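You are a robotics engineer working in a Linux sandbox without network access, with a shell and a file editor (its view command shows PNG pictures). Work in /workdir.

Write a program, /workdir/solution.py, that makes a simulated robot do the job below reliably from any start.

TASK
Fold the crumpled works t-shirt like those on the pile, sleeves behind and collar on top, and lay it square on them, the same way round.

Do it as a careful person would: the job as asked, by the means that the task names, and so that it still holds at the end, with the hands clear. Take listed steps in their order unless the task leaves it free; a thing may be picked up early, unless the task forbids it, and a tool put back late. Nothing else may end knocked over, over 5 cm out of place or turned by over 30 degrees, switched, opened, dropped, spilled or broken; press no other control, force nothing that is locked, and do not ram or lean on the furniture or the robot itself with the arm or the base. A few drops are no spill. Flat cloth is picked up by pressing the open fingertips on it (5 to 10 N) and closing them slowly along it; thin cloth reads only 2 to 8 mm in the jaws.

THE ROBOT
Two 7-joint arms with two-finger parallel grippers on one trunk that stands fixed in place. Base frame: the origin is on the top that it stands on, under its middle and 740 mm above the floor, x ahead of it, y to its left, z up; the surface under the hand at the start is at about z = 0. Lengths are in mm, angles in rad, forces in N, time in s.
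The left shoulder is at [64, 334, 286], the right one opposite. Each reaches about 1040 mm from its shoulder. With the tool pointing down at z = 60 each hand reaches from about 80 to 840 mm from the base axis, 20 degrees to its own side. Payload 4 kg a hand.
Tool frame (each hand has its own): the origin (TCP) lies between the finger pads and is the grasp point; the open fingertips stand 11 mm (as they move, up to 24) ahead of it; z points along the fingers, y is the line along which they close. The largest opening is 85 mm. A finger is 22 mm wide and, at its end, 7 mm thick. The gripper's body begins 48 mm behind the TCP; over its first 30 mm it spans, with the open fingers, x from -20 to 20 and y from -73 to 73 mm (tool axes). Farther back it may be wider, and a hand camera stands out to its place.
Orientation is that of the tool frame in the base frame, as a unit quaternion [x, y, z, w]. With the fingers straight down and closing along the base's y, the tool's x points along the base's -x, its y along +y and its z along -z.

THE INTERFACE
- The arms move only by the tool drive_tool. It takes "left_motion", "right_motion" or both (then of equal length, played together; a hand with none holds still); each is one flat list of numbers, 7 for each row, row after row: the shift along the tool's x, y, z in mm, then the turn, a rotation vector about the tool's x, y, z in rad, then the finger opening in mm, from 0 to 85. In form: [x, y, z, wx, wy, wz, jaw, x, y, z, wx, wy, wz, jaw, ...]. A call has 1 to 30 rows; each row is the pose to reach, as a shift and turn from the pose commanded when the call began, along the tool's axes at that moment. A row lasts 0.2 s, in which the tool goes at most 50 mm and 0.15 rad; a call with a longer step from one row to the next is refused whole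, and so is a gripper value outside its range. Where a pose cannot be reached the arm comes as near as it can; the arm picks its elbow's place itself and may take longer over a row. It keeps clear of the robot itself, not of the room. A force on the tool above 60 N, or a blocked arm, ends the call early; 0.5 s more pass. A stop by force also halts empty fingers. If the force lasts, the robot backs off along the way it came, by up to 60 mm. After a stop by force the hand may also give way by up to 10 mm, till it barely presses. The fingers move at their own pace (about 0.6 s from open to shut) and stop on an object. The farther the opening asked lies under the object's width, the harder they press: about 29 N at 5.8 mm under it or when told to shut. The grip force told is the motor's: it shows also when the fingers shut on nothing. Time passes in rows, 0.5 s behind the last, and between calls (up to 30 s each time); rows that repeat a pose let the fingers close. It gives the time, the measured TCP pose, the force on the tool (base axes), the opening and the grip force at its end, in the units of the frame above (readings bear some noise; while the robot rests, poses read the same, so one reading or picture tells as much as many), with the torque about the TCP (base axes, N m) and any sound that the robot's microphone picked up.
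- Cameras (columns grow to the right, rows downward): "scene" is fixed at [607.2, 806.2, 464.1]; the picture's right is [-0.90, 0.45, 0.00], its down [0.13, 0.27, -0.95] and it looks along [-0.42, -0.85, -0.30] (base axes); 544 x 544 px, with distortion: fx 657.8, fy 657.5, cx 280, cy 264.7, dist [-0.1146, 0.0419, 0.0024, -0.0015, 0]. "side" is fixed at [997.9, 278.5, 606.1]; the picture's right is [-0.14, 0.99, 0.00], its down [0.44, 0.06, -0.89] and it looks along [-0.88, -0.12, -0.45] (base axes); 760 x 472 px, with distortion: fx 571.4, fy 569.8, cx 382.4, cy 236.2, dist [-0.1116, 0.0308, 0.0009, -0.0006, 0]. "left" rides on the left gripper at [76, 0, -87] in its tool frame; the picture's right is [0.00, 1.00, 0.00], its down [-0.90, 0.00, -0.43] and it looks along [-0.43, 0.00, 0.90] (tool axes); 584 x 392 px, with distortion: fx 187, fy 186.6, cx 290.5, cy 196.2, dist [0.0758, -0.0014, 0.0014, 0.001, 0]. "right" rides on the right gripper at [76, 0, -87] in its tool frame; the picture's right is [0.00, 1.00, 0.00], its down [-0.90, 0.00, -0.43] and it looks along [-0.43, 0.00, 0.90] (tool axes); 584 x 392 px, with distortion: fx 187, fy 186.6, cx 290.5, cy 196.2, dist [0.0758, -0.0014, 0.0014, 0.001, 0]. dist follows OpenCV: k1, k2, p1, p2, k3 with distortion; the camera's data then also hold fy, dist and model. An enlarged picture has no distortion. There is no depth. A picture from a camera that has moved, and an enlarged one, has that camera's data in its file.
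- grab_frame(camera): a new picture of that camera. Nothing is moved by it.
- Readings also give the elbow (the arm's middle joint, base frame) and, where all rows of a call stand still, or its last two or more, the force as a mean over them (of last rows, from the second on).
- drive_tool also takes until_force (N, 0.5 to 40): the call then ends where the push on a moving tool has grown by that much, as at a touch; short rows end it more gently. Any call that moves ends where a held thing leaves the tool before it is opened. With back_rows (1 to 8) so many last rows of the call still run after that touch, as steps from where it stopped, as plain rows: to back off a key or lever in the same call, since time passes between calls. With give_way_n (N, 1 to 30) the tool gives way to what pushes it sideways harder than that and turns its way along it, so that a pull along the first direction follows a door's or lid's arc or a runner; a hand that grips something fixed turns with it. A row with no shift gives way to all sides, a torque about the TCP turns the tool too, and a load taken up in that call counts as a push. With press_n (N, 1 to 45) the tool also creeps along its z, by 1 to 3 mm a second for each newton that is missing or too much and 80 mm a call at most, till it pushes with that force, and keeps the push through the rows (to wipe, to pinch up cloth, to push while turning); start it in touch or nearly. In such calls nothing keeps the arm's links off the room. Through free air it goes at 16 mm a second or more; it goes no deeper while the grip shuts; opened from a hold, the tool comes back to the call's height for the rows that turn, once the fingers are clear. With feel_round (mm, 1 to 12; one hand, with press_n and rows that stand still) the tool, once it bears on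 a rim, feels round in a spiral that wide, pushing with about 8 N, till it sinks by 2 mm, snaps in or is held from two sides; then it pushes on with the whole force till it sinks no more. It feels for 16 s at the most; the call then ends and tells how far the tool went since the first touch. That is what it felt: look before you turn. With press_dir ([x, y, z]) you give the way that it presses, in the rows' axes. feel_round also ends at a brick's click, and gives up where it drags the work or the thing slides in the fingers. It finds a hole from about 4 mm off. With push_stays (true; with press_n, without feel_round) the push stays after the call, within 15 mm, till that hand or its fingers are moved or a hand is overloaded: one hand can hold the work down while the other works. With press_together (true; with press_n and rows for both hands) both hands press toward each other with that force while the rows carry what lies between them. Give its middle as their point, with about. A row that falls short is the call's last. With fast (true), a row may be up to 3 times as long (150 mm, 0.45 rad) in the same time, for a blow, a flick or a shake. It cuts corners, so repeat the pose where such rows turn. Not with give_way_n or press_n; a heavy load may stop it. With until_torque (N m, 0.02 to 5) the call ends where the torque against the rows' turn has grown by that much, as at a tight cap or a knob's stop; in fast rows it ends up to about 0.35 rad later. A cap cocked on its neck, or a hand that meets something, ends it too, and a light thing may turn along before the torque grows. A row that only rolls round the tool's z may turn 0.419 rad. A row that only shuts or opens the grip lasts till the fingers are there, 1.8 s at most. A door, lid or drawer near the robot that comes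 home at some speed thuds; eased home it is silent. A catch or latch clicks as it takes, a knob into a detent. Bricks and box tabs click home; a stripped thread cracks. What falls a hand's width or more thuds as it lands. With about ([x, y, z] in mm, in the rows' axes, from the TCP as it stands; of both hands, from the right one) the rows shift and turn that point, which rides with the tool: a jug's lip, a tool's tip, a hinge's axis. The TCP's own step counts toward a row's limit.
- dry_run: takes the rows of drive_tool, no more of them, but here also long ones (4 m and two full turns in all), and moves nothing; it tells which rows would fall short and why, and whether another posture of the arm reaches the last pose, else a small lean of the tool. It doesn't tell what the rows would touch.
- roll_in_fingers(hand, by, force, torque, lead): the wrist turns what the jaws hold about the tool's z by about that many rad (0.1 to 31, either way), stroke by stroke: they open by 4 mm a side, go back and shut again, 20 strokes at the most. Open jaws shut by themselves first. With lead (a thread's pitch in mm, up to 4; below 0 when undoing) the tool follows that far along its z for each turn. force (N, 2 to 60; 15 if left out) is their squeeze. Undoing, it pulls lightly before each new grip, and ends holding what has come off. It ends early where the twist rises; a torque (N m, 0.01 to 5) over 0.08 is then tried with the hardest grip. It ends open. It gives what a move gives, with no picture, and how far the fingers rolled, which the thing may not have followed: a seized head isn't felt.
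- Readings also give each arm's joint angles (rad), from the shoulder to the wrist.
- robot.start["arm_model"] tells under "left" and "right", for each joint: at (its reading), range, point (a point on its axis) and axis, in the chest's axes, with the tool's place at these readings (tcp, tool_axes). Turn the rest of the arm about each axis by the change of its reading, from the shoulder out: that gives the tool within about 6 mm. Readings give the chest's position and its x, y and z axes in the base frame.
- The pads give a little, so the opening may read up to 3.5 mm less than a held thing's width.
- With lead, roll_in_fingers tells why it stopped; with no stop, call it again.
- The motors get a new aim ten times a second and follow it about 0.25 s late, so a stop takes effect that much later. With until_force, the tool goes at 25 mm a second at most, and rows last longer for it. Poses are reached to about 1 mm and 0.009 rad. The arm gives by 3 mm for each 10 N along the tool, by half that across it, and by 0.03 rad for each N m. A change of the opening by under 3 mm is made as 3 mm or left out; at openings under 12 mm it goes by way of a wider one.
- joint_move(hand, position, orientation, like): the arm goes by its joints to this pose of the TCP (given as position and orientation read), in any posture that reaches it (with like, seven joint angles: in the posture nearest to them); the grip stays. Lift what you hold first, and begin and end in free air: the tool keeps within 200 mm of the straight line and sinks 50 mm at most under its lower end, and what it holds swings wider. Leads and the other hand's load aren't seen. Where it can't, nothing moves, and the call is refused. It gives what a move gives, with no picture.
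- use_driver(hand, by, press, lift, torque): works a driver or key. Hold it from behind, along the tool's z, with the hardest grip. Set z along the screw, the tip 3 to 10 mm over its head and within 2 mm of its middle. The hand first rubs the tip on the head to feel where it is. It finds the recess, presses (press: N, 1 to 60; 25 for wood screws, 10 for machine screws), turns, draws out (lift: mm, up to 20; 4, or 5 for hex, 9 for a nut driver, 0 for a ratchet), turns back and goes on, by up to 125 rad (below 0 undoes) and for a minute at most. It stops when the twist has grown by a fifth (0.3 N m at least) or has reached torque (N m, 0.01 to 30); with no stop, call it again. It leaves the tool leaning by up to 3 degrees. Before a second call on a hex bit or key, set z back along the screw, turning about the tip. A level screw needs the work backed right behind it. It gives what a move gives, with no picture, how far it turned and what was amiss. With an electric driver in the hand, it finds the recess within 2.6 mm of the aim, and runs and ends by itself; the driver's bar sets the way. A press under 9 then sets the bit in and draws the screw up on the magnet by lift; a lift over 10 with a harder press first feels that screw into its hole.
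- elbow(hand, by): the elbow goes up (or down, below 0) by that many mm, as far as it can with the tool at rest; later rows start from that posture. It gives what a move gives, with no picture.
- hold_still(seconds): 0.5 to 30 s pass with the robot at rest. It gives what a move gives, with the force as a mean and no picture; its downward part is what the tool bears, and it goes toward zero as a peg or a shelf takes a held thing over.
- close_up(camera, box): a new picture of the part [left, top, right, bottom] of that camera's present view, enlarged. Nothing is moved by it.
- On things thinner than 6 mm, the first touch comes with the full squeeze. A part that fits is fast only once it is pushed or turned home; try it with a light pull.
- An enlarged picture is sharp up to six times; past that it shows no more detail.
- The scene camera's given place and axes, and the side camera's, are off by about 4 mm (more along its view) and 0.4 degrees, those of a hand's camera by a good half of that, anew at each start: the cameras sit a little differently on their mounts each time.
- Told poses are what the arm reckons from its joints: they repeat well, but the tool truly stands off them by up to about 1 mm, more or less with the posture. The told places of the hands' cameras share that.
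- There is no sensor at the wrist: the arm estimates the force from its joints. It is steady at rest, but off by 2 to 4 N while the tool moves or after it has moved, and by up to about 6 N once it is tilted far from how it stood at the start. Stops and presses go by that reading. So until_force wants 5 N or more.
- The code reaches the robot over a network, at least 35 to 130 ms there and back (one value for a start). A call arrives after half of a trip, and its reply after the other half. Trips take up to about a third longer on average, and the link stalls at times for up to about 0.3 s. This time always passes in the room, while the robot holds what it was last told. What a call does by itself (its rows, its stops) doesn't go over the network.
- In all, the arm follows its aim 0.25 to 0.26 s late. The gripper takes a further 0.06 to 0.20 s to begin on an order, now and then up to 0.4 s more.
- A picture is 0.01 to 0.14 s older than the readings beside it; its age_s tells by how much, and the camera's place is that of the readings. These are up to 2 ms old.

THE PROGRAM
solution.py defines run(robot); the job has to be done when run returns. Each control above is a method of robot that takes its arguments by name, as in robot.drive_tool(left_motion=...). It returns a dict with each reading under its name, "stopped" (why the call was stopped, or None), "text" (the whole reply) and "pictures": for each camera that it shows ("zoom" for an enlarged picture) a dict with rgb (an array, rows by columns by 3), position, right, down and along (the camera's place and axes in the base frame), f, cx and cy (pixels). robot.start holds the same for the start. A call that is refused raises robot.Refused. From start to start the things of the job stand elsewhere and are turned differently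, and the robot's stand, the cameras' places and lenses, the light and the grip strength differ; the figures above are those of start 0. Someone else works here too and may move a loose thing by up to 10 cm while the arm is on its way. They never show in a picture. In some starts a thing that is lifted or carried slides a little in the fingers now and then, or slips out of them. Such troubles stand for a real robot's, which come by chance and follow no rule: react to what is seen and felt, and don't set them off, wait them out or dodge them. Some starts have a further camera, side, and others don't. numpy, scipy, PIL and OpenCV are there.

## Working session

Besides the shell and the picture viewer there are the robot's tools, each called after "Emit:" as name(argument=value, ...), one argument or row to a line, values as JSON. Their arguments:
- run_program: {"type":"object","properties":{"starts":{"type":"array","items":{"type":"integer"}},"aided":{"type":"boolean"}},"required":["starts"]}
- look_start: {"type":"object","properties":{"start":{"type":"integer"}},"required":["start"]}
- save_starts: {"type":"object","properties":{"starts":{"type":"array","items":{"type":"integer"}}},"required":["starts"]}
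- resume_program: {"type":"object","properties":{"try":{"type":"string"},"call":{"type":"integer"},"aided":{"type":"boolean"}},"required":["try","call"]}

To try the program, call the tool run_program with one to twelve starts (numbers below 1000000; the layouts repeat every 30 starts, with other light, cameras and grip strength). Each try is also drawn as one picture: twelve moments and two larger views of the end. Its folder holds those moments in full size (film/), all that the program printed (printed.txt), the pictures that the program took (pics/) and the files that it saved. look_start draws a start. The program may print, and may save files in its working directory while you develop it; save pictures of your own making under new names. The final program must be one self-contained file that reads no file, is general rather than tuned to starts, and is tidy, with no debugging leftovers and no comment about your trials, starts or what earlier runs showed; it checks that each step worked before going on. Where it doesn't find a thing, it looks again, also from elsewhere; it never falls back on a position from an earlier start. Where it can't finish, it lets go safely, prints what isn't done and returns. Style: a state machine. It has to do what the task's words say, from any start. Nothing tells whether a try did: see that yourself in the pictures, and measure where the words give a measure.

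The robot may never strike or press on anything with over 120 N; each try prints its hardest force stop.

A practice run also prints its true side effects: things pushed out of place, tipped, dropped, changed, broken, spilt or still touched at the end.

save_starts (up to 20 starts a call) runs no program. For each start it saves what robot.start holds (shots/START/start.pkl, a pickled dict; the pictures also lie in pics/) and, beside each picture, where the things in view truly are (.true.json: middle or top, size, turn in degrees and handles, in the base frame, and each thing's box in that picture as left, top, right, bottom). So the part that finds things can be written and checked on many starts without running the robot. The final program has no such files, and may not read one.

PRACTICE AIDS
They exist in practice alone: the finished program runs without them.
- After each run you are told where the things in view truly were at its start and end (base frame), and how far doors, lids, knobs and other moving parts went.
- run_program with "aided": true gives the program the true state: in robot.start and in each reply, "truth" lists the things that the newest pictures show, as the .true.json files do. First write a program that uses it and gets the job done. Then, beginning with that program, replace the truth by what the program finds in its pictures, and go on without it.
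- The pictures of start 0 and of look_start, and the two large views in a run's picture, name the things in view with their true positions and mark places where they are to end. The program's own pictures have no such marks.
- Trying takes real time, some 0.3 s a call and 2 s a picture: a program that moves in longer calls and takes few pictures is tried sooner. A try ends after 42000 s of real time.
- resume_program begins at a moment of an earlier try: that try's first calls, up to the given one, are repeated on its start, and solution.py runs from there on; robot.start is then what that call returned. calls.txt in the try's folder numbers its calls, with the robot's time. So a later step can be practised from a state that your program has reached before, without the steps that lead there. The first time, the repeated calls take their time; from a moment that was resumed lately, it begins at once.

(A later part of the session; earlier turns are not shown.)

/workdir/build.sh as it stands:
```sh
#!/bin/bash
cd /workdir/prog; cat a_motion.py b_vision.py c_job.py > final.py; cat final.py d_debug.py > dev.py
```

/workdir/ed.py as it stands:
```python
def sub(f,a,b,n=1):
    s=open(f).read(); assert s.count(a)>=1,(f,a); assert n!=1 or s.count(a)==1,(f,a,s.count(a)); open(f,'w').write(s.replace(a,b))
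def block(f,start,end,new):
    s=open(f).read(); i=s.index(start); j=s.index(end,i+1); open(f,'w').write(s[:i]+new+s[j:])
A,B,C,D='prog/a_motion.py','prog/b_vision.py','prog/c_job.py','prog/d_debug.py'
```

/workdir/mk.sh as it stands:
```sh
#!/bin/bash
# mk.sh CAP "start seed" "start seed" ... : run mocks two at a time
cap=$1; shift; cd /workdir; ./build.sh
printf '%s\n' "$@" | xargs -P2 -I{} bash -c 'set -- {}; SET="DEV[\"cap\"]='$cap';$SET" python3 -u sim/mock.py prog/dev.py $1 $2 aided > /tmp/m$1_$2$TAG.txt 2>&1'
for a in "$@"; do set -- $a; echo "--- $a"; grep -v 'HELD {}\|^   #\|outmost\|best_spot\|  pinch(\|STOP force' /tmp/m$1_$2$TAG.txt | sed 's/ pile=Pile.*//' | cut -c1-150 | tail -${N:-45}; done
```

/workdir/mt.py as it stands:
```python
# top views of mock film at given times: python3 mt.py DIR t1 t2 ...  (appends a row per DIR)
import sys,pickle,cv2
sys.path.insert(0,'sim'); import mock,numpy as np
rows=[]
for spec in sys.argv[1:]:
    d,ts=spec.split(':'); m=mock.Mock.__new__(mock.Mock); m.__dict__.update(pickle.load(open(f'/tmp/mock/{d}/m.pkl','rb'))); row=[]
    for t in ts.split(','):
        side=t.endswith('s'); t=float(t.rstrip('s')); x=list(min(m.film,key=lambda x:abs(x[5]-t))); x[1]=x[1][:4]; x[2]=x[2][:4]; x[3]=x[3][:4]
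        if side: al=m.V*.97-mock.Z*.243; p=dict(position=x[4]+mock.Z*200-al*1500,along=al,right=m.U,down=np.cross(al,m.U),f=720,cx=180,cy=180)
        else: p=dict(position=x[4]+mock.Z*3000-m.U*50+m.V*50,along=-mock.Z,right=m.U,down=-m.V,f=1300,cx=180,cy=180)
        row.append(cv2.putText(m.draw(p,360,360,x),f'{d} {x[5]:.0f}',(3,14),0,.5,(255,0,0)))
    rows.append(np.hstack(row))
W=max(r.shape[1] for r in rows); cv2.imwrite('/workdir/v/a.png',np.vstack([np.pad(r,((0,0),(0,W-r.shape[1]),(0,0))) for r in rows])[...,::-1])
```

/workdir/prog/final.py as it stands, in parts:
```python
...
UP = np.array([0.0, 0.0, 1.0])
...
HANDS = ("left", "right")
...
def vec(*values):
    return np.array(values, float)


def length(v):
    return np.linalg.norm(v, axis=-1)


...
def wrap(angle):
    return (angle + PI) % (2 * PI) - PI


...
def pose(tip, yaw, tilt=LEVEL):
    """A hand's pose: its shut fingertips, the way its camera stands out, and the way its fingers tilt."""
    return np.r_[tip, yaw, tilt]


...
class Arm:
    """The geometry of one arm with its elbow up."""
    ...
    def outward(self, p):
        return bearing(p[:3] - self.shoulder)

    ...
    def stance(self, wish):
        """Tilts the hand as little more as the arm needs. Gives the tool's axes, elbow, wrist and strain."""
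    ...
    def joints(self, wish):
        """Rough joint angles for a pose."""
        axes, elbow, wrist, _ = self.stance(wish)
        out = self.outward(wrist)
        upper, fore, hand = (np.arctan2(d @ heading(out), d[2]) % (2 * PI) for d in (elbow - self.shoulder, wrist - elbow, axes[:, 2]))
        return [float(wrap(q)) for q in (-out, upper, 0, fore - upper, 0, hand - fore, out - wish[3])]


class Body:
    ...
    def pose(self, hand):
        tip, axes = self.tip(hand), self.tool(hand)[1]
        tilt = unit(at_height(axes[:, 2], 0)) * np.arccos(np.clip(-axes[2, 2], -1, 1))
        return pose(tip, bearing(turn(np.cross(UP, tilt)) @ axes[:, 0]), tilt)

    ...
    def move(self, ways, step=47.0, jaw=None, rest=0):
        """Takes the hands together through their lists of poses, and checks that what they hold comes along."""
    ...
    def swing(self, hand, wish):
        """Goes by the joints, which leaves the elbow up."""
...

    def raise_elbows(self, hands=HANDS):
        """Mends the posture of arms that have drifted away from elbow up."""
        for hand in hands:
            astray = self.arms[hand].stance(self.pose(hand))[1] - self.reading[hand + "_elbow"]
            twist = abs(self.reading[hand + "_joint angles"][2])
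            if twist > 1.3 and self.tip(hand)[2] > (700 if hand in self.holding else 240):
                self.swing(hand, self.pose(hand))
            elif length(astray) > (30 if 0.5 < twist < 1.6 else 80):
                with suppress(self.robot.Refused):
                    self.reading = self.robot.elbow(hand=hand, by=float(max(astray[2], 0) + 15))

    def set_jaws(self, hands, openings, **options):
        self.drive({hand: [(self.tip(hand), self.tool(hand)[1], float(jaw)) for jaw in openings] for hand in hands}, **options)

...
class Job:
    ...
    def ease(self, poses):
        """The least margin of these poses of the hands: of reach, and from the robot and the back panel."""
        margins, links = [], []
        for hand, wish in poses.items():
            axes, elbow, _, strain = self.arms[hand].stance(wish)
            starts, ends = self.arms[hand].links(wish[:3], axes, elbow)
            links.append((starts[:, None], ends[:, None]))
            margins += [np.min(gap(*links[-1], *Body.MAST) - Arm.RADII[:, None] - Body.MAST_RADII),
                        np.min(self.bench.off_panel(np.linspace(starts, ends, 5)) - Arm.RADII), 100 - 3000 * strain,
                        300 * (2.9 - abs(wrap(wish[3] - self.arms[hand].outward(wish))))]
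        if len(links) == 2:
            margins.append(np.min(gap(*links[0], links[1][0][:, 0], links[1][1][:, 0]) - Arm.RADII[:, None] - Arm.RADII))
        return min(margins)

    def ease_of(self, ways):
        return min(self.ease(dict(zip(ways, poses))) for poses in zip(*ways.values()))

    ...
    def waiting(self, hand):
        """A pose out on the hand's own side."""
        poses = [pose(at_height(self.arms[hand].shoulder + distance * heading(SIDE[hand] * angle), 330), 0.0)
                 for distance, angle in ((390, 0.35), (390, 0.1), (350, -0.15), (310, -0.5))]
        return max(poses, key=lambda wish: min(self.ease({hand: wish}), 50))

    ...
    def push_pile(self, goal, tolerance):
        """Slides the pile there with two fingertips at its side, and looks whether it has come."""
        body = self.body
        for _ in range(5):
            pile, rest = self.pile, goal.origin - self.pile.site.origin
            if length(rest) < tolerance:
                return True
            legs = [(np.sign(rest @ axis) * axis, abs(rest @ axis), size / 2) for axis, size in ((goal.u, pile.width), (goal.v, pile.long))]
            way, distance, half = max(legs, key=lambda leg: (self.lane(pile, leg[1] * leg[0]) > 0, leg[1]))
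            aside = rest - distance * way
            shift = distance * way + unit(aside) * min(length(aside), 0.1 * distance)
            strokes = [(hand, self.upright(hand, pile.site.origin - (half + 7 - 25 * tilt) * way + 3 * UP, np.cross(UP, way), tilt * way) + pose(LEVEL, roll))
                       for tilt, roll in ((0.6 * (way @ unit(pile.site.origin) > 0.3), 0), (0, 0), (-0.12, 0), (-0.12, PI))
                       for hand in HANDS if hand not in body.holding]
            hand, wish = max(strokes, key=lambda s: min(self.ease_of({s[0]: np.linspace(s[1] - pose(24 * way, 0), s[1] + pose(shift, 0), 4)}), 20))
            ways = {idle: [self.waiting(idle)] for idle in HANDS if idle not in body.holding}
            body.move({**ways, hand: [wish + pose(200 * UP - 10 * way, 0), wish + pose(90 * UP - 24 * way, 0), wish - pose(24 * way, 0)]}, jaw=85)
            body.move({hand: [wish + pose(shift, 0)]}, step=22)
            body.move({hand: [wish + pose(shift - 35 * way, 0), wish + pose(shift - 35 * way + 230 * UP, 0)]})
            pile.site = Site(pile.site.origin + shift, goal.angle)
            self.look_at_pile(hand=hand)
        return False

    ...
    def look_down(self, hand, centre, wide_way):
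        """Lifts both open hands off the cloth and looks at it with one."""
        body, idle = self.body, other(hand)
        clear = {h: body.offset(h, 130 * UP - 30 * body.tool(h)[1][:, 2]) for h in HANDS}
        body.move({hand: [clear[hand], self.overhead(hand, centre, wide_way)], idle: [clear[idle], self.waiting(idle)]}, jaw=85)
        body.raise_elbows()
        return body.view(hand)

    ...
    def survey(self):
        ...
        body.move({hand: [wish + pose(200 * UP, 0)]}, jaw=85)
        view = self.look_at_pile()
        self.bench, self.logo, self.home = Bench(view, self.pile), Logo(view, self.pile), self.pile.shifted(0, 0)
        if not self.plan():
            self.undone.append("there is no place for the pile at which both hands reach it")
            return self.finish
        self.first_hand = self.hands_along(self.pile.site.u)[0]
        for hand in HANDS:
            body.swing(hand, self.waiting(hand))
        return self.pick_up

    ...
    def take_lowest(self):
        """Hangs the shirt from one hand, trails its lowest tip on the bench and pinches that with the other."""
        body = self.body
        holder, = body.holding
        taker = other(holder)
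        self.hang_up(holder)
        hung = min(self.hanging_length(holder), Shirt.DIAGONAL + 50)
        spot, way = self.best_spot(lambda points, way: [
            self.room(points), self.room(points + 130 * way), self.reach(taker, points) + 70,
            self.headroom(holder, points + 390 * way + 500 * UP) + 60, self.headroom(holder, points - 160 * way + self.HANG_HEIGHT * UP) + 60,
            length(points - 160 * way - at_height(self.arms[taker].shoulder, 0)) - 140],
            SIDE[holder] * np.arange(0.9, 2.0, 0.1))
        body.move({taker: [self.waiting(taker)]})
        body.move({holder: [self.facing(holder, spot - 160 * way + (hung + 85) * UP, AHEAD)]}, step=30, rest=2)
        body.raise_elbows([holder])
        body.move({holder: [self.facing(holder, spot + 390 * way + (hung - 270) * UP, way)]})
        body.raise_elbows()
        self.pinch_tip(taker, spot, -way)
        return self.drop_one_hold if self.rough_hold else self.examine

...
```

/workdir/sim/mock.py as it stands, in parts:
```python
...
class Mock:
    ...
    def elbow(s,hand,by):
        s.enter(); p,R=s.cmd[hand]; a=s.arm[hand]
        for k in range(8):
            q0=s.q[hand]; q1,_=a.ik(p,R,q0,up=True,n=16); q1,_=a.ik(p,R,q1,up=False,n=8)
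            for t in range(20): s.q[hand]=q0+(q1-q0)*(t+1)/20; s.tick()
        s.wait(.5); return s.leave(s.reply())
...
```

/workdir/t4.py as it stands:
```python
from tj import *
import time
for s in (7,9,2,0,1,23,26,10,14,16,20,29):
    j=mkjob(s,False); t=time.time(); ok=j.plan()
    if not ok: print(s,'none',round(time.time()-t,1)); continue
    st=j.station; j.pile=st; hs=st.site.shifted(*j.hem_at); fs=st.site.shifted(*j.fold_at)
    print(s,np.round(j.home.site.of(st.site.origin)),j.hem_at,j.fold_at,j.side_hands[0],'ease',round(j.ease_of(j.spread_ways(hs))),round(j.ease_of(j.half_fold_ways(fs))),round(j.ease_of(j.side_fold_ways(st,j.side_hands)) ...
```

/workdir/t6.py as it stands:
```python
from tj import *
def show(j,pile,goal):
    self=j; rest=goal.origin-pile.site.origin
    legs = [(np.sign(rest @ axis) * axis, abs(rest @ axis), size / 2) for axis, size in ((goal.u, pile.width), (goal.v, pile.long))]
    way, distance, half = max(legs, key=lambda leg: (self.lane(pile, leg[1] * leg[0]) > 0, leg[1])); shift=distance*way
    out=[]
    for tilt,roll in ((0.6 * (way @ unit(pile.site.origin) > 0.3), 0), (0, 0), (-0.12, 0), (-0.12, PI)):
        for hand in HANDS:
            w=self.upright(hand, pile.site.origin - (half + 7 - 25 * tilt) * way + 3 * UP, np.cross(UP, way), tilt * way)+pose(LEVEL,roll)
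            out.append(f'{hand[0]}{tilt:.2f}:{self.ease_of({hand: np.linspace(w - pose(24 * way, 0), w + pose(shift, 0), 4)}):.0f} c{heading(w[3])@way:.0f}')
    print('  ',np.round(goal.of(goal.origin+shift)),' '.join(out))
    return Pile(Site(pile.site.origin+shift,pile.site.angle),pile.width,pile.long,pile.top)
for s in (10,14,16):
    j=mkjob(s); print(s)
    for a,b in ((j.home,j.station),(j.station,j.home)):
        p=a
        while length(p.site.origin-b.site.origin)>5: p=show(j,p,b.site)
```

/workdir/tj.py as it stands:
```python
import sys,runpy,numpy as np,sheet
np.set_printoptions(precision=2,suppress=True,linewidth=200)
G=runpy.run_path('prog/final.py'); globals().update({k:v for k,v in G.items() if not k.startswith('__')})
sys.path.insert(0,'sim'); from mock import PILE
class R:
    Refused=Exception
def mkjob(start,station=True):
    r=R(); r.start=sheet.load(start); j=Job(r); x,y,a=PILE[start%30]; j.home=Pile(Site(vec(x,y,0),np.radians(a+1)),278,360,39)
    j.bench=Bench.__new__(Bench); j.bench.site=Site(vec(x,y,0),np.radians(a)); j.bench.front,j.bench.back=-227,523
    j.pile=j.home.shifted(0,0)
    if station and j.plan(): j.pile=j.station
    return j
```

```bash
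cd /workdir; python3 - <<'EOF'
from ed import *
block(A,"    def raise_elbows(self","    def set_jaws",'''    def raise_elbows(self, hands=HANDS, slack=False):
        """Mends the posture of arms that have drifted away from elbow up; by the joints only where no cloth is taut."""
        for hand in hands:
            arm, now = self.arms[hand], self.pose(hand)
            astray = arm.stance(now)[1] - self.reading[hand + "_elbow"]
            drift = np.abs(vec(*self.reading[hand + "_joint angles"]) - arm.joints(now))[:3].max()
            if drift > 0.65 and now[2] > 240 and (slack or hand not in self.holding):
                self.swing(hand, now)
            elif length(astray) > (30 if drift > 0.5 else 80):
                with suppress(self.robot.Refused):
                    self.reading = self.robot.elbow(hand=hand, by=float(max(astray[2], 0) + 15))

''')
sub(C,"body.raise_elbows([holder])","body.raise_elbows([holder], slack=True)")
sub(C,"""        body.raise_elbows()
        self.span = self.stretch""","""        body.raise_elbows(slack=True)
        self.span = self.stretch""")
sub(C,"            body.swing(hand, self.waiting(hand))","            body.swing(hand, self.waiting(hand) + pose(190 * UP, 0))")
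sub(C,"""                        300 * (2.9 - abs(wrap(wish[3] - self.arms[hand].outward(wish))))]""","""                        np.min(ends[2:6, 2] - Arm.RADII[2:6]), 300 * (2.9 - abs(wrap(wish[3] - self.arms[hand].outward(wish))))]""")
sub(C,"of reach, and from the robot and the back panel.","of reach, and from the robot, the bench and its back panel.")
block(C,"            hand, wish = max(strokes,","            body.move({**ways, hand: [wish + pose(200","""            idle = {hand: [body.pose(hand) if hand in body.holding else self.waiting(hand)] * 4 for hand in HANDS}
            hand, wish = max(strokes, key=lambda stroke: min(20, self.ease_of(
                {**idle, stroke[0]: np.linspace(stroke[1] - pose(24 * way, 0), stroke[1] + pose(shift, 0), 4)})))
            ways = {free: idle[free][:1] for free in HANDS if free not in body.holding}
""")
EOF
./build.sh; python3 t4.py | cut -c1-90; python3 t6.py;  SET="Job.REFOLD_UNTIL=0" N=50 ./mk.sh 200 "7 1" "16 0"
```

```text
7 [0. 0.] (0, -171) (-140, -190) right ease 26 24 73 N 59 t 0.2 [array([426., 464.]), arra
9 [0. 0.] (0, -171) (-140, -190) right ease 36 55 77 N 59 t 0.2 [array([426., 464.]), arra
2 [-50.  -0.] (0, -171) (-140, -190) right ease 26 25 73 N 59 t 0.5 [array([426., 464.]), 
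0 [-100.   -0.] (0, -171) (-140, -190) right ease 26 26 73 N 59 t 0.5 [array([426., 464.])
1 [-200.   -0.] (0, -171) (-140, -190) right ease 28 27 73 N 59 t 0.8 [array([426., 464.])
23 [0. 0.] (0, -171) (-140, -190) right ease 47 77 74 N 59 t 0.2 [array([426., 464.]), arr
26 [0. 0.] (0, -171) (-140, -190) right ease 76 77 61 N 59 t 0.2 [array([427., 464.]), arr
10 [-200.  250.] (0, -260) (-260, -215) left ease 43 35 7 N 21 t 5.0 [array([426., 464.]),
14 [-375.  250.] (0, -260) (-140, -215) right ease 46 39 68 N 59 t 4.1 [array([426., 464.]
16 [ 25. 170.] (0, -171) (-140, -190) right ease 32 26 63 N 48 t 1.2 [array([332., 182.]),
20 none 4.2
29 none 2.6
10
   [  0. 250.] l0.00:9 c-1 r0.00:62 c-1 l0.00:9 c-1 r0.00:62 c-1 l-0.12:19 c-1 r-0.12:61 c-1 l-0.12:23 c1 r-0.12:58 c1
   [-200.    0.] l0.00:-855 c-1 r0.00:62 c-1 l0.00:-855 c-1 r0.00:62 c-1 l-0.12:-884 c-1 r-0.12:61 c-1 l-0.12:-884 c1 r-0.12:61 c1
   [200.   0.] l0.60:47 c1 r0.60:35 c-1 l0.00:54 c1 r0.00:62 c-1 l-0.12:52 c1 r-0.12:61 c-1 l-0.12:41 c-1 r-0.12:61 c1
   [  -0. -250.] l0.00:-113 c-1 r0.00:-68 c-1 l0.00:-113 c-1 r0.00:-68 c-1 l-0.12:-142 c-1 r-0.12:-56 c-1 l-0.12:-142 c1 r-0.12:1 c1
14
   [  0. 250.] l0.00:-0 c-1 r0.00:62 c-1 l0.00:-0 c-1 r0.00:62 c-1 l-0.12:-2 c-1 r-0.12:61 c-1 l-0.12:37 c1 r-0.12:61 c1
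   [-375.   -0.] l0.00:-1466 c-1 r0.00:62 c-1 l0.00:-1466 c-1 r0.00:62 c-1 l-0.12:-1495 c-1 r-0.12:61 c-1 l-0.12:-1495 c1 r-0.12:61 c1
   [375.   0.] l0.60:46 c1 r0.60:35 c-1 l0.00:42 c1 r0.00:62 c-1 l-0.12:41 c1 r-0.12:61 c-1 l-0.12:50 c-1 r-0.12:61 c1
   [  -0. -250.] l0.00:-778 c-1 r0.00:-68 c-1 l0.00:-778 c-1 r0.00:-68 c-1 l-0.12:-806 c-1 r-0.12:-56 c-1 l-0.12:-806 c1 r-0.12:1 c1
16
   [ -0. 170.] l0.00:6 c-1 r0.00:62 c-1 l0.00:6 c-1 r0.00:62 c-1 l-0.12:8 c-1 r-0.12:61 c-1 l-0.12:23 c1 r-0.12:61 c1
   [25.  0.] l0.60:47 c1 r0.60:47 c1 l0.00:62 c1 r0.00:62 c1 l-0.12:61 c1 r-0.12:61 c1 l-0.12:-11 c-1 r-0.12:61 c-1
   [  -0. -170.] l0.00:16 c-1 r0.00:12 c-1 l0.00:16 c-1 r0.00:12 c-1 l-0.12:28 c-1 r-0.12:24 c-1 l-0.12:38 c1 r-0.12:61 c1
   [-25.  -0.] l0.00:-235 c-1 r0.00:62 c-1 l0.00:-235 c-1 r0.00:62 c-1 l-0.12:-264 c-1 r-0.12:61 c-1 l-0.12:-264 c1 r-0.12:13 c1
--- 7 1
== survey t=0.0 span=None drop=None at=None holding=[] pile=None
  refit(View, True) -> Pile([529.57 355.45],45.9,290x370,38)
  refit(View, False) -> Pile([530.63 355.82],45.9,288x369,39)
  plan() -> True
== pick_up t=30.8 span=None drop=None at=None holding=[]
  pinch_tip(right, [406.   0.   0.], [0.96 0.3  0.  ]) -> None
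== place_pile t=45.2 span=None drop=None at=None holding=['right']
  HELD {'right': [[-350, -161]]}
  refit(View, False) -> Pile([529.71 355.6 ],45.9,289x368,39)
  push_pile(Site([530.63 355.82],45.9), 24) -> True
== take_lowest t=51.7 span=None drop=None at=None holding=['right']
  HELD {'right': [[-350, -161]]}
  hanging_length(right) -> 755.0
  pinch_tip(left, [350. 170.   0.], [-0.17  0.99 -0.  ]) -> None
== examine t=74.5 span=None drop=None at=None holding=['right', 'left']
  HELD {'left': [[346, -140]], 'right': [[-350, -161]]}
  stretch(810.0) -> 772.3
  ORACLE near [[812. 555.  19. 777.] [518. 776. 771.  11.]] drop [497. 518.  13.  -9.] vision spread truth spread span=757 drop=505.0 at=None
== spread t=84.8 span=757.3 drop=505.0 at=None holding=['right', 'left']
  HELD {'left': [[346, -140]], 'right': [[-350, -161]]}
== fold_across t=94.3 span=757.3 drop=505.0 at=None holding=[]
  find_seams((View, View), Site([652.43 236.51],45.9)) -> ([293.3  275.67   0.  ], [577.86 540.19   0.  ])
  stretch(455.0) -> 454.9
== fold_sides t=114.1 span=757.3 drop=505.0 at=None holding=[]
  find(View, Site([423.05 208.28],45.9), surface) -> Site([445.04 216.06],50.4)
  find_side_fold(View, Site([540.71  94.1 ],45.9)) -> (-123.6, 20.0)
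== inspect t=139.8 span=757.3 drop=505.0 at=None holding=[]
  find(View, Site([529.71 355.6 ],45.9), 67.0) -> Site([559.27 319.84],47.0)
  creases(<7451>) -> 0.037
  flaws(View) -> (the shirt lies askew on the pile)
== return_pile t=143.8 span=757.3 drop=505.0 at=None holding=[]
  push_pile(Site([530.63 355.82],45.9), 30) -> True
== finish t=143.8 span=757.3 drop=505.0 at=None holding=[]
Not done: the shirt lies askew on the pile
bench -223.0 521.0 home Pile([530.63 355.82],45.9,288x369,39) station Pile([530.63 355.82],45.9,288x369,39) (0, -171) (-180, -190) ('right', 'left')
end t=146 real=224
--- 16 0
== survey t=0.0 span=None drop=None at=None holding=[] pile=None
  refit(View, True) -> Pile([ 425.6  -458.82],316.0,290x370,38)
  refit(View, False) -> Pile([ 425.97 -459.88],316.0,288x369,39)
  plan() -> True
== pick_up t=31.0 span=None drop=None at=None holding=[]
  pinch_tip(left, [ 217.71 -369.14    0.  ], [ 0.3  -0.95  0.  ]) -> None
== place_pile t=44.3 span=None drop=None at=None holding=['left']
  HELD {'left': [[-337, -174]]}
  refit(View, False) -> Pile([ 425.6  -458.82],316.0,288x368,39)
  refit(View, False) -> Pile([ 542.22 -337.9 ],316.0,288x369,39)
  refit(View, False) -> Pile([ 550.9  -346.27],315.8,290x368,39)
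  push_pile(Site([ 562.01 -354.91],316.0), 24) -> True
== take_lowest t=71.9 span=None drop=None at=None holding=['left']
  HELD {'left': [[-337, -174]]}
  hanging_length(left) -> 744.8
  pinch_tip(right, [ 320. -220.    0.], [-0.07 -1.   -0.  ]) -> None
== examine t=95.3 span=None drop=None at=None holding=['left', 'right']
  HELD {'left': [[-337, -174]], 'right': [[194, -638]]}
  stretch(810.0) -> 788.3
  ORACLE near [[566. 775. 698.  29.] [398.  14. 518. 799.]] drop [269.  -1. 453. -28.] vision take_sleeve truth take_sleeve span=773 drop=455.0 at=-11
== take_sleeve t=105.5 span=773.3 drop=455.0 at=int64 holding=['left', 'right']
  HELD {'left': [[-337, -174]], 'right': [[194, -638]]}
!! t=108.2 left vs panel -6
!! t=109.6 left vs panel -18
  pinch_tip(right, [ 354.5  -234.97    0.  ], [ 0.81 -0.58  0.  ]) -> None
== examine t=122.6 span=773.3 drop=455.0 at=int64 holding=['left', 'right']
  HELD {'left': [[-337, -174]], 'right': [[337, -179]]}
  stretch(810.0) -> 730.8
  ORACLE near [[477. 698. 740.  27.] [765. 499.  27. 735.]] drop [460. 457.  -9. -26.] vision spread truth spread span=716 drop=450.0 at=-110
== spread t=133.9 span=715.8 drop=450.0 at=int64 holding=['left', 'right']
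  HELD {'left': [[-337, -174]], 'right': [[337, -179]]}
== fold_across t=145.2 span=715.8 drop=450.0 at=int64 holding=[]
  find_seams((View, View), Site([ 431.72 -468.9 ],315.8)) -> ([501.93 -86.73   0.  ], [ 762.02 -372.95    0.  ])
  stretch(455.0) -> 455.0
== fold_sides t=163.6 span=715.8 drop=450.0 at=int64 holding=[]
  find(View, Site([ 432.38 -267.34],315.8), surface) -> Site([ 428.46 -276.76],326.1)
  find_side_fold(View, Site([ 318.08 -384.95],315.8)) -> (-141.1, 34.0)
== inspect t=191.7 span=715.8 drop=450.0 at=int64 holding=[]
  find(View, Site([ 550.9  -346.27],315.8), 67.0) -> None
  flaws(View) -> (the shirt's front does not show on the pile)
== return_pile t=195.5 span=715.8 drop=450.0 at=int64 holding=[]
  refit(View, False) -> None
  refit(View, False) -> None
Set back: the pile does not show where it was
== finish t=210.3 span=715.8 drop=450.0 at=int64 holding=[]
Not done: the shirt's front does not show on the pile
bench -223.0 521.0 home Pile([ 425.97 -459.88],316.0,288x369,39) station Pile([ 562.01 -354.91],316.0,288x369,39) (0, -171) (-140, -190) ('right', 'le
end t=212 real=367
```

```bash
cd /workdir; sed -n '/def half_fold_ways/,/return ways/p' prog_013/c_job.py; python3 mt.py 7_1:95,108,110,112,115,141 16_0:146,158,160,162,165,193
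```

```text
    def half_fold_ways(self, pile, span=2 * Shirt.HALF_BODY - 30):
        """Lays the shirt down collar first, so that its lower part comes to lie underneath."""
        site, ways = pile.site.shifted(*self.HALF_FOLD_AT), {}
        for side, hand in zip((-1, 1), self.hands_along(site.u)):
            fold = site.at(side * span / 2, 0)
            tips = [site.at(side * span / 2, 360, Shirt.COLLAR_DROP + pile.top + 5), fold + (12 + pile.surface(fold)) * UP]
            ways[hand] = [self.upright(hand, tip, site.v) for tip in tips]
        return ways
```

View /workdir/v/a.png

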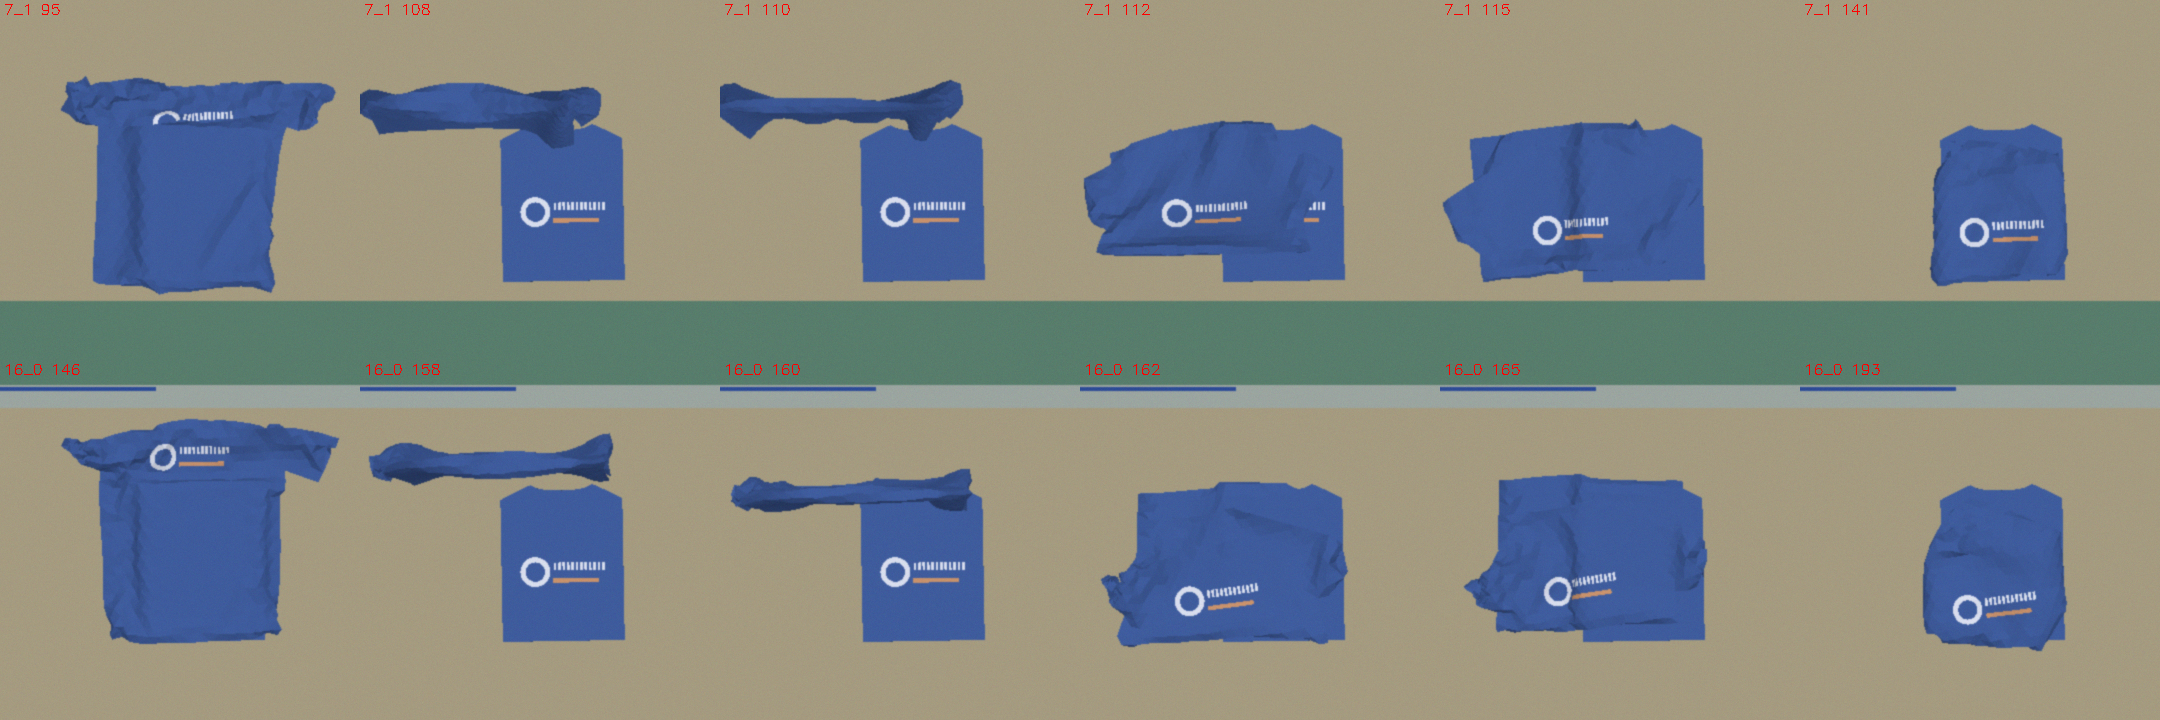

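```bash
cd /workdir && cat prog/d_debug.py && wc -l prog/*.py && cat build.sh
```

```text
# ---------------- development wrapper ----------------
def run(robot):
    import sys, time, traceback, functools
    mock = type(robot).__name__ == 'Mock'
    if not mock:
        sys.stdout = open('log.txt', 'w', buffering=1)
    np.set_printoptions(precision=2, suppress=True, linewidth=200)
    t0 = time.time(); T = {}; count = [0]
    def absorb(d):
        for t in d.get('truth') or []:
            if t['name'] == 'works t-shirt': T['s'] = t
            elif t['name'].startswith('folded') and t['centre'][2] > 20: T['p'] = t
    class Proxy:
        Refused = robot.Refused; start = robot.start
        def __getattr__(self, name):
            def call(**kw):
                try: d = getattr(robot, name)(**kw)
                except robot.Refused as e:
                    print('   REFUSED', name, e); raise
                count[0] += 1; absorb(d)
                if name in ('grab_frame', 'close_up'):
                    s = T.get('s'); print(f"   #{count[0]} pic {kw['camera']}", *((s['own_corners'], s['neck'], s.get('lies_open'), s['top_z'], T.get('p', {}).get('centre'), T.get('p', {}).get('yaw')) if s and d.get('truth') else ()))
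                    return d
                opts = {k: v for k, v in kw.items() if k in ('press_n', 'until_force', 'hand', 'by')}; n = len(kw.get('left_motion') or kw.get('right_motion') or []) // 7
                line = f"   #{count[0]} {name[:5]} {n} {opts or ''} t={d['time']} real={time.time()-t0:.0f}"
                for h in HANDS:
                    if h + '_motion' in kw or kw.get('hand') == h:
                        p = vec(*d[h + '_position']) + 24 * Rotation.from_quat(d[h + '_orientation']).as_matrix()[:, 2]; q = d[h + '_joint angles']
                        line += f" | {h[0]} {p.round().astype(int).tolist()} w{d[h+'_width']} F{np.round(d[h+'_ft_force']).astype(int).tolist()} q{np.round(q,1).tolist()}"
                        if name == 'elbow': line += f" elbow {d[h + '_elbow']} ideal {job.arms[h].stance(job.body.pose(h))[1].round()}"
                print(line)
                if d['stopped']: print('      STOP', d['stopped'])
                for l in d['text'].split('\n'):
                    if l and not l.startswith(('time', 'left', 'right', 'chest', 'truth', 'stopped', 'stops so far')): print('      text:', l[:250])
                if DEV['spy'] and not mock and name == 'drive_tool' and job.body.holding and n > 9 and 'until_force' not in kw:
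                    self.grab_frame(camera='side' if 'side' in robot.start['pictures'] else 'scene')
                return d
            return call
    def show(x):
        if isinstance(x, Pile): return f'Pile({x.site.origin[:2]},{np.degrees(x.site.angle):.1f},{x.width:.0f}x{x.long:.0f},{x.top:.0f})'
        if isinstance(x, Site): return f'Site({x.origin[:2]},{np.degrees(x.angle):.1f})'
        if isinstance(x, (list, tuple)): return '(' + ', '.join(map(show, x)) + ')'
        if isinstance(x, dict): return '{' + ', '.join(f'{k}: {show(v)}' for k, v in x.items()) + '}'
        if isinstance(x, np.ndarray): return str(x) if x.size < 10 else str(x[::3]) if x.ndim == 1 and x.dtype == int and x.min() > 0 else f'<{x.sum():.0f}>'
        if isinstance(x, float): return f'{x:.1f}' if abs(x) > 2 else f'{x:.3f}'
        return getattr(x, '__name__', None) or (str(x) if isinstance(x, (str, int, bool, type(None), np.bool_)) else type(x).__name__)
    def spy(cls, name, state=False):
        f = getattr(cls, name)
        @functools.wraps(f)
        def g(*a, **k):
            if state:
                print(f"== {name} t={job.body.reading['time']} span={show(job.span)} drop={job.drop} at={show(job.lobe_place)} holding={job.body.holding} pile={show(job.pile)}")
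                if job.body.reading['time'] > DEV['cap'] and name in ('pick_up', 'take_lowest', 'take_sleeve', 'drop_one_hold') or name in DEV['stop'] or name == 'return_pile' and job.body.reading['time'] > DEV['cap'] + 70: raise KeyboardInterrupt
                if mock: robot.mark(name)
            if state and mock: print('  HELD', robot.report())
            r = f(*a, **k)
            if name == 'examine' and 's' in T:
                C = np.array(T['s']['own_corners']); tips = [job.body.tip(h) for h in HANDS]; D = np.array([length(C - p) for p in tips]); held = set(D.argmin(1)) if D.min(1).max() < 110 else set()
                drop = tips[0][2] - C[:, 2]; want = job.drop_one_hold
                if held == {2, 3} and drop[:2].min() > 400: want = job.spread
                free = 3 if 2 in held else 2
                if held in ({0, 2}, {1, 3}) and drop[free] > 340: want = job.take_sleeve
                print(f'  ORACLE near {D.round()} drop {drop.round()} vision {r.__name__} truth {want.__name__} span={job.span:.0f} drop={job.drop} at={job.lobe_place}'.replace('\n', ''))
                if DEV['oracle'] and want.__name__ != r.__name__ and want.__name__ != 'drop_one_hold':
                    r = want; job.drop = drop[:2].mean() if want.__name__ == 'spread' else drop[free]
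                    job.lobe_place = (C[free] - (tips[0] + tips[1]) / 2) @ unit(tips[0] - tips[1])
            if name in ('find_seams', 'find_side_fold', 'flaws') and not mock: print('  TRUTH', T)
            if not state: print(f'  {name}{show(a[1:])} -> {show(r)}')
            return r
        setattr(cls, name, g)
    for name in STATES: spy(Job, name, True)
    for cls, names in ((Job, SPIED), (Body, 'pinch'), (Pile, 'refit'), (Map, 'outmost creases'), (Logo, 'find')):
        for name in names.split(): spy(cls, name)
    job = Job(Proxy()); absorb(robot.start)
    variant = int(robot.start['pictures']['left']['rgb'].astype(int).sum())
    try:
        prepare(job, variant, robot)
        job.run()
    except KeyboardInterrupt: print('CAPPED')
    except Exception: traceback.print_exc(file=sys.stdout)
    if job.bench: print('bench', job.bench.front, job.bench.back, 'home', show(job.home), 'station', show(job.station), job.hem_at, job.fold_at, job.side_hands)


STATES = 'survey pick_up place_pile lift_off take_lowest examine drop_one_hold take_sleeve spread fold_across fold_sides inspect recover give_up return_pile finish'.split()
SPIED = 'best_spot hanging_length pinch_tip stretch find_seams find_side_fold flaws push_pile plan'
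DEV = dict(cap=190, spy=True, stop=(), oracle=False)


def prepare(job, variant, robot):
    if type(robot).__name__ == 'Mock': robot.prepare(job, globals())
   301 prog/a_motion.py
   209 prog/b_vision.py
   650 prog/c_job.py
    92 prog/d_debug.py
  1252 prog/dev.py
  1160 prog/final.py
  3664 total
#!/bin/bash
cd /workdir/prog; cat a_motion.py b_vision.py c_job.py > final.py; cat final.py d_debug.py > dev.py
```

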